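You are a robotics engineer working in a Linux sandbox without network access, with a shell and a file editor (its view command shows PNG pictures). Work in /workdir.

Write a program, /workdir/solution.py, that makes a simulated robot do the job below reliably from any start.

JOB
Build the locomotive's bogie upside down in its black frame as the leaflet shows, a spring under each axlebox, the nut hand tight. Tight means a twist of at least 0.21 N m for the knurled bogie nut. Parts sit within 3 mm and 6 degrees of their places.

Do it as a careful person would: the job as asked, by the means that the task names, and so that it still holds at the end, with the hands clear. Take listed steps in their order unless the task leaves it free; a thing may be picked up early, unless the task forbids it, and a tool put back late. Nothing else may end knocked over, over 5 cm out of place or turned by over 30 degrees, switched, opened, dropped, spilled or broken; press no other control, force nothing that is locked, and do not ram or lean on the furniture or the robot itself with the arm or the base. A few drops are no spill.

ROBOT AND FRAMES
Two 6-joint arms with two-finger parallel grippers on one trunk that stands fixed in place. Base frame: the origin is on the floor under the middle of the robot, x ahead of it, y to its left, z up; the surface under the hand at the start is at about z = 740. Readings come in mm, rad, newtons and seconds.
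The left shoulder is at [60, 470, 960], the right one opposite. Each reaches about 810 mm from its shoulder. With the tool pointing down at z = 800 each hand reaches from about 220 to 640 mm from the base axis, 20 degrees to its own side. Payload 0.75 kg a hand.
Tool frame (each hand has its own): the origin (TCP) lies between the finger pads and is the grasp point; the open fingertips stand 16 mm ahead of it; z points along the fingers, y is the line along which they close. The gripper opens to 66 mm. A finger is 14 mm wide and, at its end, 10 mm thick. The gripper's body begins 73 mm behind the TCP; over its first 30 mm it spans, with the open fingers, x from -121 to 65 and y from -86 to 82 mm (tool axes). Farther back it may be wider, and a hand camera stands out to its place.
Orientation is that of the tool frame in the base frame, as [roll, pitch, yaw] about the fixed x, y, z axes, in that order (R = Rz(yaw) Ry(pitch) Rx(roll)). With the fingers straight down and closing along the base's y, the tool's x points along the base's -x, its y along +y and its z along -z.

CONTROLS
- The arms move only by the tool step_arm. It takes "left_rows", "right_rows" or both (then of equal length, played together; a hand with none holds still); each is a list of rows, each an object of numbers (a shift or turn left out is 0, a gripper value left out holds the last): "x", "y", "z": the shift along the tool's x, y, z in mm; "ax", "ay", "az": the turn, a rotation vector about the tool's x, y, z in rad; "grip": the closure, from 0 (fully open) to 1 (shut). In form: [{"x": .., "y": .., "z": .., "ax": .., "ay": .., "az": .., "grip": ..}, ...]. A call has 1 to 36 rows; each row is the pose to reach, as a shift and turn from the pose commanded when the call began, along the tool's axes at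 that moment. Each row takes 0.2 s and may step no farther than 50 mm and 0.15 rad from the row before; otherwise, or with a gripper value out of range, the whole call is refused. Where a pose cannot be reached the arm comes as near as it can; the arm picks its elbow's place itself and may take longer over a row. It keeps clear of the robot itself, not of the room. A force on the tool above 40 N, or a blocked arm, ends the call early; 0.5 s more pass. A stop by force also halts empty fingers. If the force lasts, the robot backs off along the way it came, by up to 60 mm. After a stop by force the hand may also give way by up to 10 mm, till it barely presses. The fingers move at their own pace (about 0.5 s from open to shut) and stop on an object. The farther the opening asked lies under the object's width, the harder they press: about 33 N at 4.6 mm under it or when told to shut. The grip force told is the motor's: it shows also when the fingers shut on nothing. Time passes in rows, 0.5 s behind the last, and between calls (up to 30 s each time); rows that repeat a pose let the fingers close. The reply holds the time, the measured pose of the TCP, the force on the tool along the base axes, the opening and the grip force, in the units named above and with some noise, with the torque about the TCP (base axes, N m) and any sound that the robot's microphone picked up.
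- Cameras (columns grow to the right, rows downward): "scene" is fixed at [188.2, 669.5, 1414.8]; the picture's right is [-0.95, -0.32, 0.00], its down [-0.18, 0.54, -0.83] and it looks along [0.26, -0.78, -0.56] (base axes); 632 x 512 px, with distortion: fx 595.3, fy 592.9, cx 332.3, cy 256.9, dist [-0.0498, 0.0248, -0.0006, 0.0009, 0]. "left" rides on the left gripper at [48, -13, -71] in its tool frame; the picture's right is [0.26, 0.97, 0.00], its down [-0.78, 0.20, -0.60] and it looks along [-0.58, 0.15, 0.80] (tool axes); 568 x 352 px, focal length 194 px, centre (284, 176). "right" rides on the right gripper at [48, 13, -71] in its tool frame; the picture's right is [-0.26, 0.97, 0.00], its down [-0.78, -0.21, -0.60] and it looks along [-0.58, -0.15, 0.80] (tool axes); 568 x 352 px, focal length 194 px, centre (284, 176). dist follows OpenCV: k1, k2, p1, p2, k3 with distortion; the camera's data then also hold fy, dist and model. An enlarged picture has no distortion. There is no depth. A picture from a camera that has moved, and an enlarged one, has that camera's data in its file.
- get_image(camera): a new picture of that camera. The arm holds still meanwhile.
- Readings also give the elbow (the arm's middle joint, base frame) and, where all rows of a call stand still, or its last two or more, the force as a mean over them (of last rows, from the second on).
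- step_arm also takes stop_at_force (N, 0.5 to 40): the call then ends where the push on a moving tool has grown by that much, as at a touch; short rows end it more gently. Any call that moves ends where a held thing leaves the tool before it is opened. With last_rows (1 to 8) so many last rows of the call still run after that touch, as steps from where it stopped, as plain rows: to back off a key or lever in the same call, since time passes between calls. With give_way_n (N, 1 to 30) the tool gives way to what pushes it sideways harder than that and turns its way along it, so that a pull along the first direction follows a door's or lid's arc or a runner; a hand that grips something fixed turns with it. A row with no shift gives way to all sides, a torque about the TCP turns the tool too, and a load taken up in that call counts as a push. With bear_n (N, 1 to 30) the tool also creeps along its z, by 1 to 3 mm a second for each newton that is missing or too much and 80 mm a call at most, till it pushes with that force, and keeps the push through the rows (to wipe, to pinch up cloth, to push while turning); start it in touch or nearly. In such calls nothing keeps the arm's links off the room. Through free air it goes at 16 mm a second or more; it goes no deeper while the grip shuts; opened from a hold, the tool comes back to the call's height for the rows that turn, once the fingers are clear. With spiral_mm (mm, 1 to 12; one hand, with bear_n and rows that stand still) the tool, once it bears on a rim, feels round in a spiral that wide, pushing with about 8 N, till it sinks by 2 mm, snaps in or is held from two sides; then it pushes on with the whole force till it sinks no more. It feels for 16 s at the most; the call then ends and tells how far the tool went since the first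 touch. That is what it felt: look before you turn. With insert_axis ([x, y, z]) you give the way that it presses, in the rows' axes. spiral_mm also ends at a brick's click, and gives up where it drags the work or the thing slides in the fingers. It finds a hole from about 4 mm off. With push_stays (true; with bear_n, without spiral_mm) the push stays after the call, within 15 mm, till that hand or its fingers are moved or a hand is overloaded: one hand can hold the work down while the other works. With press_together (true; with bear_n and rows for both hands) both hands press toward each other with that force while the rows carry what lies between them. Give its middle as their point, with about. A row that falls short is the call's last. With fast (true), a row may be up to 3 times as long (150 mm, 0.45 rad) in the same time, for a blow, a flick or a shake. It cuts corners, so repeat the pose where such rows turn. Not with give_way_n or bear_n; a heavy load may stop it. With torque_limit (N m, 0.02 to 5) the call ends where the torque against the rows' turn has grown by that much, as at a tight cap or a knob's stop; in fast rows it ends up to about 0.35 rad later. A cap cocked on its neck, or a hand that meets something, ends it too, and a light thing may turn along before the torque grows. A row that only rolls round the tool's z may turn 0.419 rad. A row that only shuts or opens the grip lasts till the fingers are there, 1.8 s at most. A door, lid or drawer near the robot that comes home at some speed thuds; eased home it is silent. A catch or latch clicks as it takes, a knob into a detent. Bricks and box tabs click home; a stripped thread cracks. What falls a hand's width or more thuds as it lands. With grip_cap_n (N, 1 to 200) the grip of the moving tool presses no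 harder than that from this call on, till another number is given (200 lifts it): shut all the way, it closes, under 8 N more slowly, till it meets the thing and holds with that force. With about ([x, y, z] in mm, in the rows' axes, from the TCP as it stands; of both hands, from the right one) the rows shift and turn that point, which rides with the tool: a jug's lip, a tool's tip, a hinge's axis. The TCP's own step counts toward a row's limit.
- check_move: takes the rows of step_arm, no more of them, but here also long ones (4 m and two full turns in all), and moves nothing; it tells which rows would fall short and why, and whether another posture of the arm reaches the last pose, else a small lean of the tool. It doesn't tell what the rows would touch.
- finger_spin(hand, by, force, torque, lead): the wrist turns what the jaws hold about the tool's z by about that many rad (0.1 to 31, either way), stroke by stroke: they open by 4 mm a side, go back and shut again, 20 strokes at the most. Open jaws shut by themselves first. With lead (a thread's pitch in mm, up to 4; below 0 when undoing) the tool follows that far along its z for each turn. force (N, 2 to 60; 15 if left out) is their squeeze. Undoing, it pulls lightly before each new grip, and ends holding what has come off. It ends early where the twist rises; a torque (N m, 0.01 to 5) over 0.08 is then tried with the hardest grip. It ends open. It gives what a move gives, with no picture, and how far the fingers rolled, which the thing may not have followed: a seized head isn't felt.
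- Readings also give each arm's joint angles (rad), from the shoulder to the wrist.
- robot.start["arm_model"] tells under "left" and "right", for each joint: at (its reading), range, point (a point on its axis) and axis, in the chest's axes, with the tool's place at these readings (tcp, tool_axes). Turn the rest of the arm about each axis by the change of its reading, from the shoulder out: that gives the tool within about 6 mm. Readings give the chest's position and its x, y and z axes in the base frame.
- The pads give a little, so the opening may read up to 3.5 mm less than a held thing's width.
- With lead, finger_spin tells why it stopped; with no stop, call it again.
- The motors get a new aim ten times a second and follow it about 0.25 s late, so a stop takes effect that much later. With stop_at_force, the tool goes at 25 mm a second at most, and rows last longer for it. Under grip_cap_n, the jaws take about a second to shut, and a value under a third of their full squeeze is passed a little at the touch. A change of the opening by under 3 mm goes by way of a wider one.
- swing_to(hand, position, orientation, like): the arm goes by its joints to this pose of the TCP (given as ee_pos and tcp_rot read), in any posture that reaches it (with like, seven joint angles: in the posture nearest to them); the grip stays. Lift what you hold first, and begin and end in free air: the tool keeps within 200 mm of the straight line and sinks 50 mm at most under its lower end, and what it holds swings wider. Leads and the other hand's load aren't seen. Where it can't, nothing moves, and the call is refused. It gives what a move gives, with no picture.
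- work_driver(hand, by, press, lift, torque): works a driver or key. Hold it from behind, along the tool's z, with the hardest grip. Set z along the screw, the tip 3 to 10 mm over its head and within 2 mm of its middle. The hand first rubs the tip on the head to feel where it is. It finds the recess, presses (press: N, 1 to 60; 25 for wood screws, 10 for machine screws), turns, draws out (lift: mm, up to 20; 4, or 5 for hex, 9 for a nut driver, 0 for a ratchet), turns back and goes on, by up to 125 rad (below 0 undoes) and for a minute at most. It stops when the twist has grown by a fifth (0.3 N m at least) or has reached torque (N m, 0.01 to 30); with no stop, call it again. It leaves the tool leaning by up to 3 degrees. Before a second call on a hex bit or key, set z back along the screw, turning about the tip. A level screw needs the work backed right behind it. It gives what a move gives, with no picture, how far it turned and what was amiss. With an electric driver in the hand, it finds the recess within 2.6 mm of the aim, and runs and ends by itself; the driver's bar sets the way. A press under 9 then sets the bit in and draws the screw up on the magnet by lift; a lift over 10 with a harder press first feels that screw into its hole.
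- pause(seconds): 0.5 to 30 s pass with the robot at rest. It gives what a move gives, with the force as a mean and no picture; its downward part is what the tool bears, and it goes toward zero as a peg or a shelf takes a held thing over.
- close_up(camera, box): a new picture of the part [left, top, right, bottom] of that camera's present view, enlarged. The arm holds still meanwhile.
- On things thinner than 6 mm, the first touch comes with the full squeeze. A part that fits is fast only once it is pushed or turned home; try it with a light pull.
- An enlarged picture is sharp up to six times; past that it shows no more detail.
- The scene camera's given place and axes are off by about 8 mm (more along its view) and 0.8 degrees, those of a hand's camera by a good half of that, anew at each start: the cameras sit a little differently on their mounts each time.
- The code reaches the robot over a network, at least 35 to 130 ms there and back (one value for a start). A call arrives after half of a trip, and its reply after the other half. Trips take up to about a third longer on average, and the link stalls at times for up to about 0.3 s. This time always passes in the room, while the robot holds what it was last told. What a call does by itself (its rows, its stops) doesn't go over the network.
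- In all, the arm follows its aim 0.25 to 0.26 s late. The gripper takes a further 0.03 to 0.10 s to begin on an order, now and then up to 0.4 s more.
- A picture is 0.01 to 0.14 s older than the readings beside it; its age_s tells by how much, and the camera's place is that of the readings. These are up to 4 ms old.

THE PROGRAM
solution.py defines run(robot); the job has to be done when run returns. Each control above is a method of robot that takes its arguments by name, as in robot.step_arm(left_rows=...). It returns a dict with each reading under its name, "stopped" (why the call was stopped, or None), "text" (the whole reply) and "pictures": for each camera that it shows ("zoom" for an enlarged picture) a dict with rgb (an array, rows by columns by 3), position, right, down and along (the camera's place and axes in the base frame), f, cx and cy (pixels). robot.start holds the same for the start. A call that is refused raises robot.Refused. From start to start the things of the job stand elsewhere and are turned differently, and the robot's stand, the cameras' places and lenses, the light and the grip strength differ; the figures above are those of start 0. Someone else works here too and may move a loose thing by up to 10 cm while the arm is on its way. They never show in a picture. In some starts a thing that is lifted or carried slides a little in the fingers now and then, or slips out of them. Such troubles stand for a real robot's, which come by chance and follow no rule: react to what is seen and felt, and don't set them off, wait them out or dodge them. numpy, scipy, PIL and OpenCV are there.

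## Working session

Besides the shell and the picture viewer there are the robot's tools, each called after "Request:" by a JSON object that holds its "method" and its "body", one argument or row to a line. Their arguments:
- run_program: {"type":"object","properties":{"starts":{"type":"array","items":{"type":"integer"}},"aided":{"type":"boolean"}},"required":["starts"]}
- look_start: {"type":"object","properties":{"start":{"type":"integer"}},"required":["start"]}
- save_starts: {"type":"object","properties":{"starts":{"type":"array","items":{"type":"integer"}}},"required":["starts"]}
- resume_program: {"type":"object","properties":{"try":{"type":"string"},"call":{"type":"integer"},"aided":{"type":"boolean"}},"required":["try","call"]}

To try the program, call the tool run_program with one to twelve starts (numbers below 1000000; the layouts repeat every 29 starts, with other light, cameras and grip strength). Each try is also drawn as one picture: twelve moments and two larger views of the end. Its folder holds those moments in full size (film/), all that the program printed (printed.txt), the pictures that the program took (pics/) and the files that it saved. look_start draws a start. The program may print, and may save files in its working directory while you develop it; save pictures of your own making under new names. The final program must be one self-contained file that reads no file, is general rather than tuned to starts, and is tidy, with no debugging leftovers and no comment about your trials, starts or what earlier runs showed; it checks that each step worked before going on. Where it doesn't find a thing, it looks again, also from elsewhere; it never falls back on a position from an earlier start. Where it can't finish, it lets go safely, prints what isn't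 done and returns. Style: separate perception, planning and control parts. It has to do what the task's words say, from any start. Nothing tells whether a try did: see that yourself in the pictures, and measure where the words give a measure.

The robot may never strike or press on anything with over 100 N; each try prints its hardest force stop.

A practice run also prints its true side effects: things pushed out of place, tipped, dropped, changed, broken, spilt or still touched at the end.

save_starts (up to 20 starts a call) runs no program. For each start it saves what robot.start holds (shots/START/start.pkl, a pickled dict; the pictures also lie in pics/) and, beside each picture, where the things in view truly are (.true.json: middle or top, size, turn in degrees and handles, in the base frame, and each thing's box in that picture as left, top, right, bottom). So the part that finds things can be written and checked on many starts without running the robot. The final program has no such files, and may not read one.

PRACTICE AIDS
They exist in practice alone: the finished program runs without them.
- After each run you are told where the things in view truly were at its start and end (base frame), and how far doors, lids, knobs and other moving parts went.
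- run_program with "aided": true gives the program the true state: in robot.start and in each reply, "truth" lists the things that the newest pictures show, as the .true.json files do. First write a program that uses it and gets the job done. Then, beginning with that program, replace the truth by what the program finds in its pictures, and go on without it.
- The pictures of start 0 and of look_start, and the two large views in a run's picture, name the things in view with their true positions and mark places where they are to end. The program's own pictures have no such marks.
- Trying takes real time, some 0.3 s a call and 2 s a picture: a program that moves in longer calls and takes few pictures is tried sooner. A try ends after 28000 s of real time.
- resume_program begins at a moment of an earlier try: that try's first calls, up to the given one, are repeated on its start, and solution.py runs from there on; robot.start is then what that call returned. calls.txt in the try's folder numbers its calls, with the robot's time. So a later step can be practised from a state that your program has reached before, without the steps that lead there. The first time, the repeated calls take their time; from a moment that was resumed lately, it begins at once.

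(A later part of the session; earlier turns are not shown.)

```bash
cd /workdir; cat src/a_geom.py src/b_shapes.py
```

```text
import copy
import functools
import itertools
import math

import cv2
import numpy as np
from scipy.ndimage import map_coordinates
from scipy.optimize import least_squares
from scipy.spatial import ConvexHull
from scipy.spatial.transform import Rotation

# ======================================================================================
# Geometry helpers (mm, rad; a pose is a 4 x 4 matrix)
# ======================================================================================

EX, EY, EZ = np.eye(3)
rad = math.radians


def vec(*values):
    return np.array(values, float)


def norm(v):
    return float(np.linalg.norm(v))


def unit(v):
    v = np.asarray(v, float)
    return v / np.maximum(np.linalg.norm(v, axis=-1, keepdims=True), 1e-12)


def turn(rotvec):
    return cv2.Rodrigues(np.asarray(rotvec, float))[0]


def turn_of(matrix):
    return Rotation.from_matrix(matrix[:3, :3]).as_rotvec()


def rot_x(a):
    c, s = math.cos(a), math.sin(a)
    return np.array([[1, 0, 0], [0, c, -s], [0, s, c]])


def rot_y(a):
    c, s = math.cos(a), math.sin(a)
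    return np.array([[c, 0, s], [0, 1, 0], [-s, 0, c]])


def rot_z(a):
    c, s = math.cos(a), math.sin(a)
    return np.array([[c, -s, 0], [s, c, 0], [0, 0, 1]])


def pose(position=(0, 0, 0), rotation=None):
    matrix = np.eye(4)
    matrix[:3, 3] = position
    if rotation is not None:
        matrix[:3, :3] = rotation
    return matrix


def inverse(p):
    return pose(-p[:3, :3].T @ p[:3, 3], p[:3, :3].T)


def apply(p, points):
    return np.asarray(points, float) @ p[:3, :3].T + p[:3, 3]


def shifted(p, shift):
    return pose(p[:3, 3] + shift, p[:3, :3])


def nudged(p, step):
    """The pose shifted by step[:3] and turned about its own origin by step[3:] (outer axes)."""
    return pose(p[:3, 3] + step[:3], turn(step[3:]) @ p[:3, :3])


def difference(a, b):
    """The step that takes pose b to pose a."""
    return np.r_[a[:3, 3] - b[:3, 3], turn_of(a[:3, :3] @ b[:3, :3].T)]


def blend(a, b, share):
    return nudged(a, share * difference(b, a))


def angle_between(a, b):
    return math.acos(max(-1.0, min(1.0, float(unit(a) @ unit(b)))))


def swing(a, b):
    """The shortest rotation that takes direction a to direction b."""
    axis = np.cross(a, b)
    if norm(axis) < 1e-9:
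        axis = np.cross(a, EX if abs(unit(a)[0]) < 0.9 else EY)
    return turn(unit(axis) * angle_between(a, b))


def wrap(angle):
    return (angle + math.pi) % (2 * math.pi) - math.pi


def circle(radius, count):
    a = np.arange(count) * 2 * math.pi / count
    return np.c_[np.cos(a), np.sin(a), np.zeros(count)] * radius


def corners(low, high):
    return np.array([[x, y, z] for x in (low[0], high[0]) for y in (low[1], high[1])
                     for z in (low[2], high[2])], float)


class Shape:
    """A rigid thing made of convex solids, with the edges that a camera sees on it."""

    SKIN = 0.25

    def __init__(self, spacing):
        self.spacing = spacing
        self.hulls, self.planes, self.barrels = [], [], []
        self.points, self.tangents = np.zeros((0, 3)), np.zeros((0, 3))

    def line(self, a, b):
        a, b = np.asarray(a, float), np.asarray(b, float)
        count = max(1, round(norm(b - a) / self.spacing))
        self.curve(a + np.outer((np.arange(count) + 0.5) / count, b - a), np.tile(b - a, (count, 1)))

    def curve(self, points, tangents):
        self.points = np.vstack([self.points, points])
        self.tangents = np.vstack([self.tangents, unit(tangents)])

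    def ring(self, radius, place):
        points = circle(radius, max(12, round(2 * math.pi * radius / self.spacing)))
        self.curve(apply(place, points), np.cross(EZ, points) @ place[:3, :3].T)

    def solid(self, points, edges=True):
        hull = ConvexHull(points)
        self.hulls.append(hull.points[hull.vertices])
        self.planes.append(np.unique(hull.equations.round(6), axis=0))
        for face, neighbours in enumerate(hull.neighbors if edges else ()):
            for corner, other in enumerate(neighbours):
                if other > face and hull.equations[face, :3] @ hull.equations[other, :3] < 0.95:
                    self.line(*hull.points[np.delete(hull.simplices[face], corner)])

    def box(self, low, high, edges=True):
        self.solid(corners(low, high), edges)

    def lathe(self, profile, place=np.eye(4), rings=None):
        """A convex body of revolution about the z of place; profile lists (radius, z)."""
        self.solid(apply(place, np.vstack([circle(r, 16) + z * EZ for r, z in profile])), edges=False)
        for index in range(len(profile)) if rings is None else rings:
            self.ring(profile[index][0], place @ pose(profile[index][1] * EZ))
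        for (r0, z0), (r1, z1) in zip(profile, profile[1:]):
            count = round(abs(z1 - z0) / self.spacing)
            if count and abs(r1 - r0) < 0.2 * abs(z1 - z0):
                share = (np.arange(count) + 0.5) / count
                self.barrels.append((place, r0 + share * (r1 - r0), z0 + share * (z1 - z0)))

    def finish(self):
        """Pack the solids and drop the edges that lie inside the body or flat in its surface."""
        self.plane_counts = np.array([len(p) for p in self.planes])
        self.packed = np.stack([np.resize(p, (self.plane_counts.max(), 4)) for p in self.planes], 1).astype(np.float32)
        self.middles = np.array([hull.mean(0) for hull in self.hulls])
        self.radii = np.array([np.linalg.norm(hull - hull.mean(0), axis=1).max() for hull in self.hulls])
        self.vertices = np.vstack(self.hulls)
        self.low, self.high = self.vertices.min(0), self.vertices.max(0)
        self.box_corners, self.radius = corners(self.low, self.high), np.linalg.norm(self.vertices, axis=1).max()
        side = unit(np.cross(self.tangents, vec(0.31, 0.53, 0.79)))
        other = np.cross(self.tangents, side)
        filled = sum((self.distance(self.points + 0.2 * (c * side + s * other)) < 0).astype(int)
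                     for c, s, _ in circle(1.0, 24))
        straight = np.abs(self.tangents).max(1) > 0.9999
        keep = (filled < 23) & ~(straight & (abs(filled - 12) <= 1))
        self.points, self.tangents = self.points[keep], self.tangents[keep]
        return self

    def heights(self, points, chosen=slice(None)):
        """Each point's height over each plane of each chosen solid, as [plane, solid, point]."""
        planes = self.packed[:self.plane_counts[chosen].max(), chosen]
        flat = planes.reshape(-1, 4)
        return (flat[:, :3] @ np.asarray(points, np.float32).T + flat[:, 3:]).reshape(*planes.shape[:2], -1)

    def distance(self, points):
        """A lower bound of each point's distance from the body (below zero inside)."""
        return self.heights(points).max(0).min(0)

    def hides(self, points, eye, grown=-SKIN):
        """Which of the points the body hides from the eye."""
        rays, offsets = unit(points - eye), self.middles - eye
        apart = np.arccos(np.clip((rays @ unit(offsets).T).max(0, initial=-1), -1, 1))
        chosen = apart < np.arcsin(np.minimum((self.radii + 1) / np.linalg.norm(offsets, axis=1), 1)) + 0.01
        if not chosen.any():
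            return np.zeros(len(points), bool)
        start = self.heights(points, chosen) - grown
        slope = self.heights([eye], chosen) - grown - start
        with np.errstate(divide="ignore", invalid="ignore"):
            share = -start / slope
        enter = np.where(slope < 0, share, 0).max(0)
        leave = np.where(slope >= 0, share, 1).min(0)
        return (np.minimum(leave, 1) > np.maximum(enter, 0)).any(0)

    def outline(self, eye):
        """Points and tangents of the edges and contours seen from the eye (own axes)."""
        points, tangents = [self.points], [self.tangents]
        for place, radii, heights in self.barrels:
            local = place[:3, :3].T @ (eye - place[:3, 3])
            reach, bearing = math.hypot(local[0], local[1]), math.atan2(local[1], local[0])
            if reach > 1.05 * radii.max():
                for a in (bearing + np.arccos(radii / reach), bearing - np.arccos(radii / reach)):
                    points.append(apply(place, np.c_[radii * np.cos(a), radii * np.sin(a), heights]))
                    tangents.append(np.tile(place[:3, 2], (len(radii), 1)))
        points, tangents = np.vstack(points), np.vstack(tangents)
        seen = ~self.hides(points, eye)
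        return points[seen], tangents[seen]


class Coil:
    """A helix of round wire about z, with the contours that a camera sees on it."""

    def __init__(self, radius, wire, turns, height):
        share = np.linspace(-0.5, 0.5, round(48 * turns))
        angle = 2 * math.pi * turns * share
        self.wire, self.middles = wire, np.c_[radius * np.cos(angle), radius * np.sin(angle), height * share]
        self.tangents = unit(np.gradient(self.middles, axis=0))

    def outline(self, eye):
        aside = self.wire * unit(np.cross(self.tangents, self.middles - eye))
        points, tangents = np.vstack([self.middles + aside, self.middles - aside]), np.vstack([self.tangents] * 2)
        rays, centres = unit(points - eye), self.middles - eye
        along = rays @ centres.T
        crossed = ((centres ** 2).sum(1) - along ** 2 < (0.93 * self.wire) ** 2) & (along < np.linalg.norm(points - eye, axis=1)[:, None])
        seen = ~crossed.any(1)
        return points[seen], tangents[seen]

# ======================================================================================
# The things of the job and the hand, as shapes
# ======================================================================================

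TABLE = 740.0
BOARD_HALF, MAT_HALF, BOARD_HEIGHT = vec(135.0, 180.0), vec(130.0, 175.0), 10.0
KEEP_PLATE_REST, WASHER_REST = vec(38, -95, 24), vec(-100, -90, 20)
PLATE_TOP, SLOT_FLOOR, STUD_TOP = 52.0, 14.0, 78.0
SLOTS = [(x, y) for x in (60.0, -60.0) for y in (30.0, -30.0)]
TIP, PAD_X = 16.0, 3.8


def board_shape():
    """The parts board; only the rim of its green mat counts as an edge."""
    shape = Shape(3.0)
    shape.box((*-BOARD_HALF, 0), (*BOARD_HALF, BOARD_HEIGHT), edges=False)
    shape.finish()
    mat = [(x * MAT_HALF[0], y * MAT_HALF[1], BOARD_HEIGHT) for x, y in ((1, 1), (-1, 1), (-1, -1), (1, -1))]
    for a, b in zip(mat, mat[1:] + mat[:1]):
        shape.line(a, b)
    return shape


def rim_shape():
    """The board's wooden border."""
    shape = Shape(50.0)
    for side in (vec(1, 1, 1), vec(-1, -1, 1)):
        shape.box(side * (MAT_HALF[0], -BOARD_HALF[1], 0), side * (*BOARD_HALF, BOARD_HEIGHT))
        shape.box(side * (-BOARD_HALF[0], MAT_HALF[1], 0), side * (*BOARD_HALF, BOARD_HEIGHT))
    return shape.finish()


def fixtures_shape():
    """The wooden stands, rails and pegs on the board."""
    shape = Shape(3.0)
    for side in (1, -1):
        shape.box((18, -103 + 30 * side, 10), (78, -87 + 30 * side, 20))
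        for y in (20, 125):
            shape.box((53 + 30 * side, y - 12, 10), (63 + 30 * side, y + 12, 46))
            for prong in (1, -1):
                shape.box((53 + 30 * side, y + 5.7 * prong, 46), (63 + 30 * side, y + 12 * prong, 53))
    for y in (-35, 25, 85, 145):
        shape.lathe([(3.6, 10), (3.6, 16)], pose((-100, y, 0)))
    shape.lathe([(7, 10), (7, 18)], pose((*WASHER_REST[:2], 0)))
    shape.lathe([(3.5, 18), (3.5, 24)], pose((*WASHER_REST[:2], 0)))
    return shape.finish()


def frame_shape():
    shape, top, floor = Shape(1.5), PLATE_TOP - 0.3, SLOT_FLOOR - 0.3
    for side in (1, -1):
        inner, outer = 24.05 * side, 35.85 * side
        shape.box((-91.6, inner, 0.4), (91.6, outer, floor))
        shape.box((-48.4, inner, floor), (48.4, outer, top))
        shape.box((84.2 * side, -24.05, 0.4), (91.6 * side, 24.05, 16.7))
        shape.lathe([(2.6, top), (2.6, 57), (1.5, 59)], pose((0, 30 * side, 0)), rings=[2])
        for end in (1, -1):
            shape.box((71.6 * end, inner, floor), (91.6 * end, outer, top))
            shape.lathe([(3.7, floor), (3.7, 19), (2.3, 21)], pose((60 * end, 30 * side, 0)), rings=[2])
    shape.box((-21.9, -24.05, 0.4), (21.9, 24.05, 21.4))
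    shape.lathe([(4, 21.4), (4, STUD_TOP - 1.5), (2.6, STUD_TOP)], rings=[2])
    return shape.finish()


def spring_shape():
    shape = Shape(0.5)
    shape.lathe([(5.5, -7), (5.85, -6), (5.85, 6), (5.5, 7)], rings=[0, 3])
    for z in (-7, 7):
        shape.ring(4.5, pose(z * EZ))
    return shape.finish()


def axlebox_shape():
    shape, wide, inner, groove = Shape(0.7), 9.3, 6.6, 5.35
    arc = [(groove * math.cos(a), 4.9 - groove * math.sin(a)) for a in np.linspace(0, math.pi / 2, 6)]
    for side in (1, -1):
        for (x0, z0), (x1, z1) in zip(arc, arc[1:]):
            shape.solid([(side * x, y, z) for y in (-wide, wide)
                         for x, z in ((x0, z0), (x1, z1), (x0, -10.99), (x1, -10.99))], edges=False)
            for y in (-wide, wide):
                shape.line((side * x0, y, z0), (side * x1, y, z1))
        shape.solid([(side * x, y, z) for y in (-inner, inner) for x, z in
                     ((groove, -11), (8.7, -11), (10.9, -7), (10.9, 10.5), (groove + 1.3, 10.5), (groove, 8))])
        for face in (1, -1):
            shape.solid([(side * x, face * y, z) for x in (groove, 15)
                         for y, z in ((wide, -11), (inner + 1.5, -11), (inner, -7), (inner, 11), (wide, 11))])
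        shape.line((-groove, side * wide, -11), (groove, side * wide, -11))
    return shape.finish()


def wheel_set_shape():
    """The axle lies along z."""
    shape = Shape(2.0)
    shape.lathe([(6.5, -15.6), (6.5, 15.6)])
    for side in (pose(), pose(rotation=rot_x(math.pi))):
        shape.lathe([(5, 16.6), (5, 42)], side, rings=[])
        shape.lathe([(39, 42), (39, 44.1)], side)
        shape.lathe([(36.7, 44.1), (36, 53)], side, rings=[1])
        for z in (42, 53):
            shape.ring(30.6, side @ pose(z * EZ))
    return shape.finish()


def keep_plate_shape():
    shape = Shape(1.5)
    shape.box((-22, -36, -4), (22, 36, 4))
    shape.ring(4.35, pose(4 * EZ))
    for side in (1, -1):
        shape.ring(2.8, pose((0, 30 * side, 4)))
        for end in (1, -1):
            shape.box((22 * end, 24 * side, -4), (88 * end, 36 * side, -0.6))
    return shape.finish()


def washer_shape():
    shape = Shape(0.7)
    shape.lathe([(11.3, -2), (11.3, 2)])
    for z in (-2, 2):
        shape.ring(4.8, pose(z * EZ))
    return shape.finish()


def nut_shape():
    shape = Shape(0.8)
    shape.lathe([(13.5, -3), (13.9, -2.5), (13.9, 8.5), (13.5, 9)], rings=[0, 3])
    shape.lathe([(8.7, -9), (8.7, -3)], rings=[0])
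    for z in (-9, 9):
        shape.ring(4.9, pose(z * EZ))
    return shape.finish()


@functools.lru_cache(maxsize=None)
def fingers(gap):
    """Both fingers in the tool's axes; the edges are those that stand out against the ground."""
    shape = Shape(0.5)
    blade = ([(x, y, TIP) for x in (-1.18, 8.83) for y in (0, 1.8)]
             + [(x, y, -40) for x in (-21.33, 19.8) for y in (5.67, 27.1)])
    root = [(x, y, z) for y in (6.5, 32) for x, z in
            ((-21.3, -40), (19, -38), (27, -47), (28.5, -54), (22, -62), (20, -86), (-27, -86), (-27, -56))]
    edges = [((-0.5, 0, TIP), (8.2, 0, TIP)), ((-1.5, 0.1, 15), (-9.8, 2.43, -8)), ((9, 2.25, 15), (12.75, 10.84, -4))]
    for side in (vec(1, 1, 1), vec(1, -1, 1)):
        for points in (blade, root):
            shape.solid((points + gap / 2 * EY) * side, edges=False)
        for edge in edges:
            shape.line(*(edge + gap / 2 * EY) * side)
    return shape.finish()


BOARD, RIM, FIXTURES = board_shape(), rim_shape(), fixtures_shape()


class Kind:
    """A sort of part.

    rests lists the ways it can lie, the wanted one first: the part's axis that then points up, and
    the span of turns on the table that look different. twins are the turns that leave it the same.
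    """

    def __init__(self, name, shape, material, count, rests, twins):
        self.name, self.shape, self.material, self.count, self.rests = name, shape, material, count, rests
        self.twins = np.array([pose(rotation=twin) for twin in twins])

    def lying(self, up, yaw):
        return rot_z(yaw) @ swing(up, EZ)

    def rest_of(self, place):
        """The index of the rest that the pose is nearest to, the part's axis for it, and the tilt from it."""
        ups = np.array([self.twins[:, :3, :3] @ up for up, _ in self.rests])
        level = ups @ place[2, :3]
        index, twin = np.unravel_index(level.argmax(), level.shape)
        return index, ups[index, twin], math.acos(min(1.0, level[index, twin]))


HALF, WHOLE = math.pi, 2 * math.pi
TWOFOLD = [np.eye(3), rot_z(HALF)]
ROUND = [rot_z(rad(a)) for a in range(0, 360, 15)]
ROUND_BOTH_WAYS = ROUND + [twin @ rot_x(HALF) for twin in ROUND]

FRAME = Kind("frame", frame_shape(), "red", 1, [(EZ, HALF)], TWOFOLD)
SPRING = Kind("spring", spring_shape(), "steel", 4, [(EZ, 0), (EX, HALF)], ROUND_BOTH_WAYS)
AXLEBOX = Kind("axlebox", axlebox_shape(), "bronze", 4, [(EZ, HALF), (EY, WHOLE), (EX, WHOLE), (-EZ, HALF)], TWOFOLD)
WHEEL_SET = Kind("wheel set", wheel_set_shape(), "green", 2, [(EX, HALF), (EZ, 0)], ROUND_BOTH_WAYS)
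KEEP_PLATE = Kind("keep plate", keep_plate_shape(), "steel", 1, [(EZ, HALF), (-EZ, HALF)], TWOFOLD)
WASHER = Kind("washer", washer_shape(), "steel", 1, [(EZ, 0)], ROUND_BOTH_WAYS)
NUT = Kind("nut", nut_shape(), "brass", 1, [(EZ, 0), (EX, WHOLE), (-EZ, 0)], ROUND)
LARGE, SMALL = (FRAME, WHEEL_SET, KEEP_PLATE), (SPRING, AXLEBOX, WASHER, NUT)
```

```bash
cd /workdir; cat src/c_vision.py src/d_calib.py
```

```text
# ======================================================================================
# Perception: pictures, and fitting a shape's edges to them
# ======================================================================================

class View:
    """One picture, with the pose of its camera (x right, y down, z ahead)."""

    def __init__(self, picture, camera):
        self.f, self.centre = picture["f"], vec(picture["cx"], picture["cy"]) - 0.5
        self.camera, self.screens = camera, []
        self.show(picture["rgb"])

    def show(self, rgb):
        self.rgb, self.size, self.maps = rgb, vec(rgb.shape[1], rgb.shape[0]), None
        self.tone = cv2.GaussianBlur(np.log(rgb.astype(np.float32) + 25), (0, 0), 0.9)

    def showing(self, image, blur):
        """The same view with the edges of another, single-channel image."""
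        view = copy.copy(self)
        view.tone, view.maps = cv2.GaussianBlur(np.dstack([image] * 3).astype(np.float32), (0, 0), blur), None
        return view

    def cut(self, point, half, grain):
        """The part of the view within half (mm) of the point, at no less than grain (mm) a pixel."""
        scale = self.scale_at(point)
        low = np.clip(self.project(point) - half * scale, 0, self.size - 24).astype(int)
        high = np.clip(self.project(point) + half * scale, low + 24, self.size).astype(int)
        factor = min(1.0, 1 / (grain * scale))
        view = copy.copy(self)
        view.show(cv2.resize(self.rgb[low[1]:high[1], low[0]:high[0]], None, fx=factor, fy=factor, interpolation=cv2.INTER_AREA))
        view.f, view.centre = self.f * factor, (self.centre - low + 0.5) * factor - 0.5
        return view

    def screened(self, bodies):
        """The same view, knowing that these bodies (shape, pose) hide what lies behind them."""
        view = copy.copy(self)
        view.screens = self.screens + [(shape, place, -0.3) for shape, place in bodies]
        return view

    def scale_at(self, point):
        return self.f / max(self.local(point)[2], 20.0)

    def chroma(self):
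        """Each pixel's log ratios of red to green and of green to blue."""
        return -np.diff(np.log(cv2.GaussianBlur(self.rgb.astype(np.float32), (0, 0), 1.1) + 4), axis=2)

    @property
    def eye(self):
        return self.camera[:3, 3]

    def local(self, points):
        return (np.asarray(points, float) - self.eye) @ self.camera[:3, :3]

    def project(self, points):
        local = self.local(points)
        return self.centre + self.f * local[..., :2] / np.maximum(local[..., 2:], 1.0)

    def rays(self, pixels):
        flat = (np.asarray(pixels, float) - self.centre) / self.f
        return unit(np.concatenate([flat, np.ones(flat.shape[:-1] + (1,))], -1)) @ self.camera[:3, :3].T

    def on_level(self, pixels, height):
        rays = self.rays(pixels)
        return self.eye + rays * ((height - self.eye[2]) / np.minimum(rays[..., 2:], -1e-3))

    def sees(self, points, border=3):
        """Which points lie in the picture and behind none of its screens (shape, pose, margin)."""
        pixels = self.project(points)
        seen = (self.local(points)[:, 2] > 5) & ((pixels > border) & (pixels < self.size - 1 - border)).all(1)
        for shape, place, margin in self.screens:
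            if seen.any():
                back = inverse(place)
                seen[seen] = ~shape.hides(apply(back, points[seen]), apply(back, self.eye), margin)
        return seen

    def sample(self, image, pixels):
        grid = np.asarray(pixels, np.float32)
        return cv2.remap(image, grid[..., 0], grid[..., 1], cv2.INTER_LINEAR, borderMode=cv2.BORDER_REPLICATE)

    def edges_of(self, shape, place):
        """The shape's visible edge points: in space, in the picture, and their normals there."""
        points, tangents = shape.outline(apply(inverse(place), self.eye))
        points, tangents = apply(place, points), tangents @ place[:3, :3].T
        seen = self.sees(points)
        points, tangents = points[seen], tangents[seen]
        pixels = self.project(points)
        along = self.project(points + 0.1 * tangents) - pixels
        scale = 0.1 * self.f / self.local(points)[:, 2]
        keep = np.linalg.norm(along, axis=1) > 0.3 * scale
        along = unit(along[keep])
        return points[keep], pixels[keep], np.c_[-along[:, 1], along[:, 0]]

    def contrast(self, pixels, normals, reach):
        """How strongly the picture changes across each edge point, at each offset within reach."""
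        offsets = np.arange(-reach - 2, reach + 3)
        line = pixels[:, None] + offsets[None, :, None] * normals[:, None]
        along = 1.5 * np.c_[normals[:, 1], -normals[:, 0]][:, None]
        ahead, behind = self.sample(self.tone, line + along), self.sample(self.tone, line - along)
        profile = (ahead + behind + self.sample(self.tone, line)) / 3
        across = np.linalg.norm(profile[:, 2:] - profile[:, :-2], axis=2) / 2
        lengthwise = np.linalg.norm(ahead - behind, axis=2)[:, 1:-1] / 3
        return np.maximum(across - lengthwise, 0)

    def nearest_edges(self, pixels, normals, reach):
        """For each point, the offset of the likeliest edge along its normal and its weight."""
        strength = self.contrast(pixels, normals, reach)
        before, here, after = strength[:, :-2], strength[:, 1:-1], strength[:, 2:]
        offsets = np.arange(-reach, reach + 1)
        weight = here ** 2 / (here ** 2 + EDGE_CONTRAST ** 2)
        merit = np.sqrt(here) * weight * (here >= before) * (here > after) * np.exp(-1.5 * (offsets / reach) ** 2)
        rows, best = np.arange(len(pixels)), merit.argmax(1)
        b, h, a = before[rows, best], here[rows, best], after[rows, best]
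        fine = np.clip(0.5 * (a - b) / np.maximum(2 * h - a - b, 1e-6), -0.5, 0.5)
        return offsets[best] + fine, weight[rows, best] * (merit[rows, best] > 0)

    def pixel_rates(self, points, normals):
        """How each point's pixel moves along its normal as the point moves in space."""
        local = self.local(points)
        rates = np.c_[normals, -(normals * local[:, :2]).sum(1) / local[:, 2]] * (self.f / local[:, 2:])
        return rates @ self.camera[:3, :3].T


EDGE_CONTRAST = 0.03


def spread(shift, angle):
    """The information matrix of a pose known to these deviations (each a number or three)."""
    return np.diag(1 / np.r_[np.ones(3) * shift, np.ones(3) * angle] ** 2)


class Fit:
    """A fitted pose, the share of the shape's edges that the pictures bear out, and their number."""

    def __init__(self, place, score, count, information=None):
        self.pose, self.score, self.count, self.information = place, score, count, information
        self.flat = False


def fit_edges(shape, place, views, prior, reaches=(8, 5, 3, 3, 2), expected=None):
    """Move the shape till its edges lie on those of the views; prior ties it to the expected pose."""
    expected = place if expected is None else expected
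    score, count, information = 0.0, 0, np.zeros((6, 6))
    for reach in reaches:
        rates, offsets, weights = [np.zeros((0, 6))], [np.zeros(0)], [np.zeros(0)]
        for view in views:
            points, pixels, normals = view.edges_of(shape, place)
            if len(points):
                offset, weight = view.nearest_edges(pixels, normals, reach)
                rate = view.pixel_rates(points, normals)
                rates.append(np.c_[rate, np.cross(points - place[:3, 3], rate)])
                offsets.append(offset)
                weights.append(weight)
        rates, offsets, weights = np.vstack(rates), np.concatenate(offsets), np.concatenate(weights)
        if len(offsets) < 8:
            return Fit(place, 0.0, 0, information)
        pull, step = prior @ difference(expected, place), np.zeros(6)
        for width in (0.6 * reach, 0.45 * reach, 0.35 * reach):
            robust = weights / (1 + ((offsets - rates @ step) / width) ** 2) ** 2
            weighted = rates * (robust / (1.5 * max(width, 1.0)) ** 2)[:, None]
            information = weighted.T @ rates
            step = np.linalg.solve(information + prior, weighted.T @ offsets + pull)
        place = nudged(place, step)
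        score = float(np.mean(weights * np.exp(-0.5 * ((offsets - rates @ step) / 1.2) ** 2)))
        count = len(offsets)
    return Fit(place, score, count, information)


def slide_search(shape, place, view, reach, most=300):
    """The shape slid across the view, by up to reach pixels, to where most edges bear it out."""
    points, pixels, normals = view.edges_of(shape, place)
    if len(points) < 8:
        return Fit(place, 0.0, 0)
    pick = np.linspace(0, len(points) - 1, min(most, len(points))).astype(int)
    maps = edge_maps(view)
    bins = np.round(np.arctan2(normals[pick, 1], normals[pick, 0]) / math.pi * len(maps)).astype(int) % len(maps)
    reach = min(int(reach), EDGE_MAP_RIM)
    total = np.zeros((2 * reach + 1, 2 * reach + 1), np.float32)
    for (u, v), index in zip(np.round(pixels[pick]).astype(int) + EDGE_MAP_RIM, bins):
        total += maps[index][v - reach:v + reach + 1, u - reach:u + reach + 1]
    v, u = np.unravel_index(total.argmax(), total.shape)
    middle = points.mean(0)
    ray = view.rays(view.project(middle) + vec(u - reach, v - reach))
    shift = view.eye + ray * norm(middle - view.eye) - middle
    return Fit(shifted(place, shift), float(total[v, u]) / len(pick), len(points))


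EDGE_MAP_RIM = 160


def edge_maps(view, count=12):
    """For each edge direction, how near each pixel is to a clear edge of that direction."""
    if view.maps is None:
        gx, gy = cv2.Sobel(view.tone, -1, 1, 0) / 8, cv2.Sobel(view.tone, -1, 0, 1) / 8
        xx, xy, yy = (cv2.GaussianBlur((a * b).sum(2), (0, 0), 0.8) for a, b in ((gx, gx), (gx, gy), (gy, gy)))
        power = np.sqrt((xx - yy) ** 2 + 4 * xy ** 2)
        weight = power / (power + (1.5 * EDGE_CONTRAST) ** 2)
        direction = 0.5 * np.arctan2(2 * xy, xx - yy)
        view.maps = []
        for index in range(count):
            agree = weight * np.exp(-(np.sin(direction - index * math.pi / count) / 0.3) ** 2)
            agree = cv2.GaussianBlur(cv2.dilate(agree.astype(np.float32), np.ones((3, 3))), (0, 0), 1.0)
            view.maps.append(np.pad(agree, EDGE_MAP_RIM))
    return view.maps


# ======================================================================================
# Perception: where the hands and their cameras truly are
# ======================================================================================

def flat_pose(x, y, yaw):
    return pose((x, y, TABLE), rot_z(yaw))


def yaw_of(place):
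    return math.atan2(place[1, 0], place[0, 0])


def greenness(view):
    return view.tone[..., 1] - view.tone[..., 0]


def spot_board(view):
    """A first guess of the board's pose: where a mat-sized patch of green lies on the table."""
    cell, rim = 5.0, 20.0
    x, y = np.meshgrid(np.arange(50, 1000, cell), np.arange(-600, 600, cell), indexing="ij")
    ground = np.dstack([x, y, np.full(x.shape, TABLE + BOARD_HEIGHT)])
    green = (greenness(view) > 0.06) & (np.abs(view.tone[..., 2] - view.tone[..., 1]) < 0.17)
    votes = view.sample(np.where(green, 1, -0.7).astype(np.float32), view.project(ground))
    votes *= view.sees(ground.reshape(-1, 3)).reshape(x.shape)
    u, v = np.meshgrid(*[np.arange(-250, 251, cell)] * 2, indexing="ij")
    guesses = []
    for yaw in np.radians(np.arange(-90, 90, 6)):
        outside = (np.abs(np.dstack([u, v]) @ rot_z(yaw)[:2, :2]) - MAT_HALF).max(2)
        pattern = np.where(outside < 0, 1, np.where(outside < rim, -1.5, 0)).astype(np.float32)
        match = cv2.filter2D(votes, -1, pattern, borderType=cv2.BORDER_CONSTANT) / (outside < 0).sum()
        best = np.unravel_index(match.argmax(), match.shape)
        guesses.append(Fit(flat_pose(x[best], y[best], yaw), float(match[best]), 0))
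    return max(guesses, key=lambda guess: guess.score)


def fit_board(view, guess, rough):
    view = view.showing(greenness(view), 0.3)
    if not rough:
        return fit_edges(BOARD, guess, [view], spread(20, 0.1), (4, 3, 2, 2))
    starts = [slide_search(BOARD, nudged(guess, np.r_[0, 0, 0, tilt]), view, 25).pose
              for tilt in (0 * EX, 0.07 * EX, -0.07 * EX, 0.07 * EY, -0.07 * EY)]
    return max((fit_edges(BOARD, start, [view], spread(30, 0.1), (16, 12, 9, 6, 4, 3, 2, 2)) for start in starts),
               key=lambda fit: fit.score)


def fit_fingers(views):
    shape, tool = fingers(round(views[0].gap)), views[0].tool
    bare = [copy.copy(view) for view in views]
    for view in bare:
        view.screens = []
    fits = [fit_edges(shape, slide_search(shape, tool, view, 70).pose, bare, spread(10, 0.01), (24, 16, 10, 6, 4, 3, 2))
            for view in bare]
    return max(fits, key=lambda fit: fit.score)


class Calibration:
    """Finds the joints' offsets and the cameras' mounts from sightings of things that lie flat."""

    def __init__(self, arms):
        self.arms = arms
        self.sightings, self.things = [], {}
        self.values = np.zeros((len(arms), 12))

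    def add(self, arm, view, fit, name=None):
        """Note a fit of the named thing; without a name it is one of the arm's own fingers."""
        lever = np.eye(6)
        lever[:3, 3:] = np.cross(fit.pose[:3, 3] - view.eye, np.eye(3))
        wobble = lever @ np.linalg.inv(spread(0.3, 0.001) if name else spread(0.05, 0.001)) @ lever.T
        doubt = np.linalg.inv(fit.information + spread(100, 1)) + wobble
        weight = np.linalg.cholesky(np.linalg.inv(doubt)).T
        self.sightings.append((self.arms.index(arm), view.joints, view.camera, fit.pose, weight, name))
        if name and name not in self.things:
            self.things[name] = vec(*fit.pose[:2, 3], yaw_of(fit.pose))

    def misfits(self, values, things):
        mounts = [nudged(arm.nominal_mount, v[6:]) for arm, v in zip(self.arms, values)]
        rows = []
        for index, joints, camera, seen, weight, name in self.sightings:
            thing = np.eye(4)
            if name:
                thing = inverse(self.arms[index].chain.tool(joints + values[index, :6])) @ flat_pose(*things[name])
            rows.append(weight @ difference(camera @ inverse(mounts[index]) @ thing, seen))
        return np.array(rows)

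    def solve(self):
        count, usual = self.values.size, np.r_[[rad(2.5)] * 6, [3.5] * 3, [rad(0.5)] * 3]

        def unpack(x):
            return x[:count].reshape(-1, 12), dict(zip(self.things, x[count:].reshape(-1, 3)))

        def residuals(x):
            rows = self.misfits(*unpack(x))
            rows /= (1 + (rows ** 2).sum(1, keepdims=True) / 30) ** 0.25
            return np.r_[rows.ravel(), (unpack(x)[0] / usual).ravel()]

        start = np.concatenate([self.values.ravel(), *self.things.values()])
        self.values, self.things = unpack(least_squares(residuals, start, x_scale="jac", max_nfev=12).x)
        for arm, v in zip(self.arms, self.values):
            arm.offsets, arm.mount = v[:6].copy(), nudged(arm.nominal_mount, v[6:])
        return np.linalg.norm(self.misfits(self.values, self.things), axis=1)
```

```bash
cd /workdir; cat src/d_scene.py src/d_stock.py
```

```text
# ======================================================================================
# Perception: the table, and the parts on it
# ======================================================================================

GRID_LOW, CELL = vec(120.0, -760.0), 2.0
GRID = np.dstack(np.meshgrid(np.arange(GRID_LOW[0], 940, CELL), np.arange(GRID_LOW[1], 640, CELL), indexing="ij"))


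def at(grid, points):
    """The values of a map of the table under the points."""
    cells = ((np.asarray(points)[..., :2] - GRID_LOW) / CELL + 0.5).astype(np.int32)
    return grid[np.clip(cells[..., 0], 0, grid.shape[0] - 1), np.clip(cells[..., 1], 0, grid.shape[1] - 1)]


def disc(radius):
    return cv2.getStructuringElement(cv2.MORPH_ELLIPSE, (2 * round(radius) + 1,) * 2)


def patches(mask, least):
    """The connected patches of the mask that have at least so many cells: their mask and middles."""
    _, labels, stats, middles = cv2.connectedComponentsWithStats(mask.astype(np.uint8))
    large = [index for index in np.argsort(-stats[:, cv2.CC_STAT_AREA])
             if index and stats[index, cv2.CC_STAT_AREA] >= least]
    return np.isin(labels, large), middles[large]


def closed(mask, radius):
    return cv2.morphologyEx(mask.astype(np.uint8), cv2.MORPH_CLOSE, disc(radius)) > 0


def silhouettes(view, bodies, margin=0):
    """The pixels that the bodies (shape, pose) cover, widened by margin pixels."""
    mask = np.zeros(view.rgb.shape[:2], np.uint8)
    for shape, place in bodies:
        for hull in shape.hulls:
            points = apply(place, hull)
            points = points[view.local(points)[:, 2] > 1]
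            if len(points) > 2:
                cv2.fillConvexPoly(mask, cv2.convexHull(view.project(points).round().astype(np.int32)), 1)
    return cv2.dilate(mask, disc(margin)) > 0


def own_fingers(view):
    return [(fingers(round(view.gap)), view.tool)]


HOLDERS = {WASHER: (WASHER_REST, 4.0), KEEP_PLATE: (KEEP_PLATE_REST, 30.0)}


class Ground:
    """The table top as many wide views show it: the board, bare wood, and what stands about."""

    LEAFLET_SLOPE, LEAFLET_TOP, OTHER_PARTS_TOP, CLOTH_TOP = 2.1, 280.0, 122.0, 78.0

    def __init__(self, board, views):
        self.board = board
        self.outside = outside = self.beyond_board(GRID)
        red, green, blue = np.moveaxis(self.mosaic(views), -1, 0)
        wood = patches((red - blue > 0.4) & (red - green > 0.15) & (green > -0.15), 3000 / CELL ** 2)[0]
        table = cv2.morphologyEx(wood.astype(np.uint8), cv2.MORPH_CLOSE, np.ones((1, round(400 / CELL) + 1)))
        paper = patches((blue > 0.35) & (red - blue < 0.45) & (outside > 12), 12000 / CELL ** 2)[0]
        depth = np.cumsum(np.maximum.accumulate(closed(paper, 14 / CELL), 0), 0) * CELL
        self.clutter = np.minimum(self.LEAFLET_SLOPE * depth + 10, self.LEAFLET_TOP) * (depth > 0)
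        greenish = (red - green < 0.09) & (green > -0.3) & (outside > 30) & (depth == 0)
        cloth = closed(patches(greenish & (green - blue > 0.15), 4000 / CELL ** 2)[0], 20 / CELL)
        mat = patches(greenish & (np.abs(green - blue) < 0.1) & ~cloth, 400 / CELL ** 2)[0]
        other_board = np.zeros(mat.shape, np.uint8)
        for outline in cv2.findContours(closed(mat, 25 / CELL).astype(np.uint8), cv2.RETR_EXTERNAL, cv2.CHAIN_APPROX_NONE)[0]:
            if cv2.contourArea(outline) > 8000 / CELL ** 2:
                cv2.fillConvexPoly(other_board, cv2.boxPoints(cv2.minAreaRect(outline)).astype(np.int32), 1)
        self.clutter = np.max([self.clutter, self.CLOTH_TOP * cloth, BOARD_HEIGHT * cv2.dilate(other_board, disc(3)),
                               self.OTHER_PARTS_TOP * cv2.erode(other_board, disc(18 / CELL))], 0)
        self.canopy = cv2.dilate(np.where(self.clutter > 0, TABLE + self.clutter, 0).astype(np.float32), disc(4 / CELL))
        self.open = (np.maximum.accumulate(table, 0) > 0) & (self.clutter == 0)
        self.room = cv2.distanceTransform(self.open.astype(np.uint8), cv2.DIST_L2, 3) * CELL
        bare = GRID[wood & (outside > 10) & (outside < 50)][::20]
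        bare = np.c_[bare, np.full(len(bare), TABLE)]
        self.wood = {side: np.median(np.vstack([view.sample(view.chroma(), view.project(bare)[None])[0][view.sees(bare)]
                                                for view in views if view.side == side]), 0)
                     for side in {view.side for view in views}}

    def mosaic(self, views):
        """The median colour of each spot of the table, as a log ratio to the colour of the mat."""
        points = np.dstack([GRID[::2, ::2], np.full(GRID[::2, ::2].shape[:2], TABLE + 4)])
        on_mat, layers = self.beyond_board(points) < -15, []
        for view in views:
            pixels = view.project(points)
            clear = np.pad(~silhouettes(view, own_fingers(view), 8)[2:-2, 2:-2], 2).astype(np.float32)
            seen, tone = view.sample(clear, pixels) > 0.9, view.sample(view.tone, pixels)
            if (seen & on_mat).sum() > 800:
                layers.append(np.where(seen[..., None], tone - np.median(tone[seen & on_mat], 0), np.inf))
        layers = np.sort(layers, 0)
        middle = np.take_along_axis(layers, np.isfinite(layers).sum(0, keepdims=True) // 2, 0)[0]
        return cv2.resize(np.nan_to_num(middle, posinf=-2), GRID.shape[1::-1], interpolation=cv2.INTER_NEAREST)

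    def pixels_of(self, material, view):
        """Which pixels show the material, by their colour against that of the table."""
        red, yellow = np.moveaxis(view.chroma() - self.wood[view.side], -1, 0)
        if material == "bronze":
            return (red > np.where(silhouettes(view, [(BOARD, self.board)]), -0.13, 0.035)) & (np.abs(yellow - red) < 0.16)
        return {"steel": (yellow < -0.14) & (red > -0.28) & (red < 0.1) & (view.rgb[..., 1] > 55),
                "brass": (yellow - red > 0.12) & (red > -0.2) & (yellow > 0) | (view.rgb[..., 1] > 235),
                "red": red - yellow > 0.55,
                "green": (yellow - red > 0.7) & (red < -0.4)}[material]

    def beyond_board(self, points):
        """How far outside the board's outline the points lie (below zero: on it)."""
        return (np.abs((points[..., :2] - self.board[:2, 3]) @ self.board[:2, :2]) - BOARD_HALF).max(-1)

    def level(self, points):
        return TABLE + BOARD_HEIGHT * (self.beyond_board(points) < 0)

    def downhill(self, point):
        """The outward direction of the board's nearest edge."""
        local = apply(inverse(self.board), point)[:2]
        axis = np.argmax(np.abs(local) - BOARD_HALF)
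        return self.board[:3, axis] * np.sign(local[axis])

    def float_of(self, shape, place):
        """How high the shape hangs over the table and the board."""
        points = apply(place, shape.vertices)
        return float((points[:, 2] - self.level(points)).min())

    def lay(self, kind, place, eye):
        """The pose moved along the line of sight till the part lies on its holder, the board or the table."""
        ray, points = unit(place[:3, 3] - eye), apply(place, kind.shape.vertices)

        def at_height(height):
            return shifted(place, ray * (TABLE + height - points[:, 2].min()) / min(ray[2], -0.2))

        if kind in HOLDERS:
            middle, reach = HOLDERS[kind]
            held = at_height(middle[2] + kind.shape.low[2])
            if norm((held[:3, 3] - apply(self.board, middle))[:2]) < reach:
                return held
        table, board = at_height(0), at_height(BOARD_HEIGHT)
        doubts = [abs(self.float_of(kind.shape, p)) + 0.01 * norm(p[:3, 3] - place[:3, 3]) for p in (table, board)]
        leaning = kind.rest_of(place)[2] > rad(14)
        return table if doubts[0] < doubts[1] + 2 * (self.beyond_board(board[:3, 3]) > 2) + 4 * leaning else board

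    def is_even(self, kind, place):
        """Whether nothing under the part could tilt it."""
        middle, radius = place[:3, 3], kind.shape.radius
        return abs(self.beyond_board(middle)) > radius + 2 and FIXTURES.distance([apply(inverse(self.board), middle)])[0] > radius


class Part:
    """One thing on the table, with its latest fit."""

    def __init__(self, kind, fit):
        self.kind, self.pose, self.score = kind, fit.pose, fit.score
        self.seat, self.failed_picks = None, []

    @property
    def margin(self):
        return self.score - SURE[self.kind]

    @property
    def body(self):
        return self.kind.shape, self.pose

    @property
    def middle(self):
        return self.pose[:3, 3]

    @property
    def box(self):
        return apply(self.pose, self.kind.shape.box_corners + 6 * np.sign(self.kind.shape.box_corners))

    @property
    def surroundings(self):
        reach = 1.3 * self.kind.shape.radius + 14
        return self.middle + corners((-reach, -reach, 0), (reach, reach, 0))


LYING_FLAT, LEANING = spread((15, 15, 0.1), (0.003, 0.003, 0.3)), spread((15, 15, 0.3), 0.25)
ANY_POSE = spread((15, 15, 6), 0.25)


def levelled(kind, place):
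    up = place[:3, :3] @ kind.rest_of(place)[1]
    return pose(place[:3, 3], swing(up, EZ) @ place[:3, :3])


def fit_lying(kind, place, view, ground):
    """Fit the part as lying flat, or as leaning where the ground and the picture speak for that."""
    shape = kind.shape
    if kind is WHEEL_SET:
        return fit_edges(shape, place, [view], ANY_POSE, (5, 4, 3, 3, 2, 2))
    flat = Fit(levelled(kind, place), 0.0, 0)
    for reaches in ((5, 4), (3, 2, 2)):
        flat = fit_edges(shape, ground.lay(kind, flat.pose, view.eye), [view], LYING_FLAT, reaches)
    flat.flat = True
    if kind is FRAME or ground.is_even(kind, flat.pose):
        return flat
    leaning = Fit(place, 0.0, 0)
    for reaches in ((5, 4), (3, 3), (2, 2)):
        leaning = fit_edges(shape, ground.lay(kind, leaning.pose, view.eye), [view], LEANING, reaches)
    return leaning if leaning.score > flat.score + 0.05 and kind.rest_of(leaning.pose)[2] > rad(4) else flat


def best_slides(shape, guesses, view, reach, count):
    """The guesses that the view bears out best, when each may be off by reach (mm)."""
    pixels = reach * view.scale_at(guesses[0][:3, 3])
    slid = [slide_search(shape, guess, view, pixels, 120) for guess in guesses]
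    usual = np.percentile([fit.count for fit in slid], 80) + 1
    return sorted(slid, key=lambda fit: -fit.score * min(1.0, fit.count / usual) ** 0.5)[:count]


def find_large(kind, view, ground, explained):
    """Fits of a frame, wheel set or keep plate at the unexplained patches of its colour."""
    least, height, anchors, score, count = {FRAME: (90, 18, (0 * EX, 88 * EX, -88 * EX), 0.62, 900),
                                            WHEEL_SET: (45, 45, (47 * EZ, -47 * EZ), 0.5, 550),
                                            KEEP_PLATE: (600, 22, (0 * EX,), 0.68, 700)}[kind]
    axes = [kind.lying(kind.rests[0][0], yaw) for yaw in np.arange(0, HALF, rad(9))]
    for pixel in patches(closed(ground.pixels_of(kind.material, view) & ~explained, 1), least)[1][:8]:
        spot = view.on_level(pixel, TABLE + height)
        if at(ground.open, spot) and norm(spot - view.eye) < 520 and ground.beyond_board(spot) < 420:
            slid = best_slides(kind.shape, [pose(spot - a @ anchor, a) for a in axes for anchor in anchors], view, 25, 2)
            fit = max((fit_lying(kind, guess.pose, view, ground) for guess in slid), key=lambda fit: fit.score)
            if fit.score > score and fit.count > count:
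                yield fit


def spots_of(kind, view, ground, explained):
    """Places on the table where the view shows an island of the kind's material, of about its size."""
    scale = view.scale_at(view.on_level(view.size / 2, TABLE))
    mask, size = ground.pixels_of(kind.material, view), 0.42 * kind.shape.radius * scale
    expanse = patches(mask, 12 * (kind.shape.radius * scale) ** 2)[0] if kind.material == "steel" else np.zeros_like(mask)
    mask = (mask & ~explained).astype(np.float32)
    density = cv2.GaussianBlur(mask * ~expanse, (0, 0), size) - 1.3 * cv2.blur(mask, (round(11 * size),) * 2)
    spots = []
    while density.max() > 0.2:
        v, u = np.unravel_index(density.argmax(), density.shape)
        cv2.circle(density, (int(u), int(v)), round(3 * size), 0, -1)
        spot = view.on_level(vec(u, v), TABLE + 14)
        if at(ground.open, spot) and ground.beyond_board(spot) < 380:
            spots.append(spot)
    return spots


def overlap(kind, place, view, mask, explained):
    """How well the part's outline and the pixels of its material agree, from 0 to 1."""
    inside = silhouettes(view, [(kind.shape, place)])
    scale = view.scale_at(place[:3, 3])
    around = cv2.dilate(inside.astype(np.uint8), disc(4 * scale)) > cv2.dilate(inside.astype(np.uint8), disc(0.6 * scale))
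    shown = inside & (mask | ~explained)
    return float((mask & inside).sum() / (shown.sum() + (around & mask & ~explained).sum() + 0.2 * (inside & ~shown).sum() + 1))


def recognise(kind, view, spot, ground, bodies):
    """The likeliest pose of a small part near the spot; its score weighs edges and colour."""
    size = kind.shape.radius
    view = view.screened([body for body in bodies if body[0] is not RIM])
    coarse, fine = view.cut(spot, 2 * size + 8, size / 36), view.cut(spot, 2 * size + 8, size / 64)
    explained = silhouettes(fine, bodies + own_fingers(view), 1)
    mask = closed(ground.pixels_of(kind.material, fine), 0.8 * fine.scale_at(spot))
    hinge = np.cross(EZ, ground.downhill(spot))
    rounds = [(kind.rests[:1], (0,)), (kind.rests[1:], (0,))]
    if abs(ground.beyond_board(spot)) < size + 10:
        rounds.insert(1, (kind.rests[:1], (0.3, 0.55, 0.8)))
    best = Fit(pose(spot), 0.0, 0)
    for rests, tilts in rounds:
        guesses = [ground.lay(kind, pose(spot, turn(tilt * hinge) @ kind.lying(up, yaw)), view.eye)
                   for tilt in tilts for up, span in rests for yaw in np.arange(0, span + 0.01, rad(12.5))]
        for slid in best_slides(kind.shape, guesses, coarse, 0.6 * size + 3, 3) if guesses else ():
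            start = fit_edges(kind.shape, ground.lay(kind, slid.pose, view.eye), [coarse], LEANING, (4, 3)).pose
            fit = fit_lying(kind, start, fine, ground)
            fit.score *= min(1.0, fit.count / (0.6 * len(kind.shape.outline(apply(inverse(fit.pose), view.eye))[0])))
            fit.parts = fit.score, overlap(kind, fit.pose, fine, mask, explained)  # DEV
            fit.score = math.sqrt(fit.score * overlap(kind, fit.pose, fine, mask, explained))
            best = max(best, fit, key=lambda fit: fit.score + 0.02 * fit.flat)
        if best.flat and best.score > 0.85:
            break
    return best

# ======================================================================================
# Perception: keeping track of the parts
# ======================================================================================

SURE = {FRAME: 0.55, WHEEL_SET: 0.45, KEEP_PLATE: 0.55, SPRING: 0.69, AXLEBOX: 0.62, WASHER: 0.74, NUT: 0.66}
DOUBTFUL = 0.45
FRAME_NEARBY = spread((8, 8, 3), (0.012, 0.012, 0.08))


def turned_spread(axes, shift, angle):
    """Like spread, with the deviations given along the axes."""
    both = np.kron(np.eye(2), axes[:3, :3])
    return both @ spread(shift, angle) @ both.T


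class Stock:
    """The parts as last seen, and the spots that may be parts."""

    def __init__(self, ground):
        self.ground, self.parts, self.doubts = ground, [], []

    def of(self, kind):
        return [part for part in self.parts if part.kind is kind]

    @property
    def frame(self):
        return self.of(FRAME)[0]

    def loose(self):
        return [part for part in self.parts if part.seat is None and part.kind is not FRAME]

    def missing(self):
        return [kind for kind in (*LARGE, WASHER, NUT, AXLEBOX, SPRING) if len(self.of(kind)) < kind.count]

    def room(self, *without):
        return Room(self.ground, [part.body for part in self.parts if part not in without])

    def bodies(self, *without):
        return self.room(*without).bodies + [(RIM, self.ground.board)]

    def move_frame(self, place):
        self.frame.pose = place
        for part in self.parts:
            if part.seat:
                part.pose = place @ part.seat.pose

    def note(self, kind, fit):
        """Take a fit for a part if it is good and no better one stands in its place, else for a doubt."""
        part = Part(kind, fit)
        rivals = [other for other in self.parts if other.kind.shape.distance([apply(inverse(other.pose), part.middle)])[0] < 2.5]
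        if fit.score < DOUBTFUL or any(other.kind in LARGE or other.seat or other.margin >= part.margin for other in rivals):
            return
        if part.margin < 0:
            self.doubts.append(part)
        else:
            self.parts = [other for other in self.parts if other not in rivals] + [part]

    def add_large(self, view):
        for kind in LARGE:
            if kind in self.missing():
                explained = silhouettes(view, own_fingers(view) + [part.body for part in self.parts], 4)
                for fit in find_large(kind, view, self.ground, explained):
                    if kind in self.missing() and all(norm(part.middle - fit.pose[:3, 3]) > 45 for part in self.of(kind)):
                        self.parts.append(Part(kind, fit))

    def triangulate(self, views):
        """Fit the large parts to all the views at once."""
        for part in self.parts:
            showing = [view.screened(self.room(part).bodies) for view in views if view.sees(part.middle[None], 40)[0]]
            fit = fit_edges(part.kind.shape, part.pose, showing[::1 + len(showing) // 9], spread(15, 0.2), (6, 4, 3, 2, 2))
            log("large", part.kind.name, part.score, fit.score, fit.pose[:3, 3], fit.pose[:3, 3] - part.middle)  # DEV
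            if part.kind is WHEEL_SET and fit.score > 0.4:
                part.pose = fit.pose

    def spots(self, kind, view):
        """Where the view shows what may be another part of the kind."""
        margin = 2 * view.scale_at(view.on_level(view.size / 2, TABLE))
        return spots_of(kind, view, self.ground, silhouettes(view, self.bodies() + own_fingers(view), margin))

    def refit(self, part, view):
        """The fit of a loose part near where it was last seen."""
        if part.kind in SMALL:
            return recognise(part.kind, view, part.middle, self.ground, self.bodies(part))
        view, shape = view.screened(self.room(part).bodies), part.kind.shape
        starts = (part.pose, slide_search(shape, part.pose, view, 20 * view.scale_at(part.middle)).pose)
        starts = [fit_edges(shape, start, [view], spread((15, 15, 4), 0.15), (14, 10, 7)).pose for start in starts]
        return max((fit_lying(part.kind, start, view, self.ground) for start in starts), key=lambda fit: fit.score)

    def refit_frame(self, views):
        """The fit of the frame near where it was last seen; the first view is a wide one."""
        frame = self.frame
        views = [view.screened([part.body for part in self.parts if part is not frame]) for view in views]
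        expected = flat_pose(*frame.middle[:2], yaw_of(frame.pose))
        fit = fit_edges(FRAME.shape, frame.pose, views[:1], FRAME_NEARBY, (7, 5, 3, 2), expected)
        if fit.score < SURE[FRAME] + 0.1:
            slid = slide_search(FRAME.shape, frame.pose, views[0], 25 * views[0].scale_at(frame.middle)).pose
            fit = max(fit, fit_edges(FRAME.shape, slid, views[:1], FRAME_NEARBY, (14, 10, 7, 5, 3, 2), expected), key=lambda fit: fit.score)
        if len(views) > 1:
            fit.pose = fit_edges(FRAME.shape, fit.pose, views, FRAME_NEARBY, (4, 3, 3), expected).pose
        return fit


def fit_held(kind, view, grasp):
    """The fit of the part between the fingers, where it may have slid or swung from the planned grasp."""
    expected = view.tool @ inverse(grasp)
    prior = turned_spread(view.tool, (3, 0.4, 3), (0.02, 0.25, 0.02))
    scale = view.scale_at(expected[:3, 3])
    reaches = [max(2, round(reach * min(scale, 6))) for reach in (2.5, 1.8, 1.2, 0.8, 0.5, 0.4)]
    best = fit_edges(kind.shape, expected, [view], prior, reaches)
    if best.score < 0.7:
        for x, z, angle in ((4, 0, 0), (-4, 0, 0), (0, 5, 0), (0, -5, 0), (0, 0, 0.3), (0, 0, -0.3), (0, 3, 0.6), (0, 3, -0.6)):
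            start = nudged(expected, np.r_[view.tool[:3, :3] @ (x, 0, z), angle * view.tool[:3, 1]])
            fit = fit_edges(kind.shape, start, [view], prior, reaches, expected)
            best = fit if fit.score > best.score + 0.04 else best
    best.pose = aligned(kind, best.pose, expected)
    return best
```

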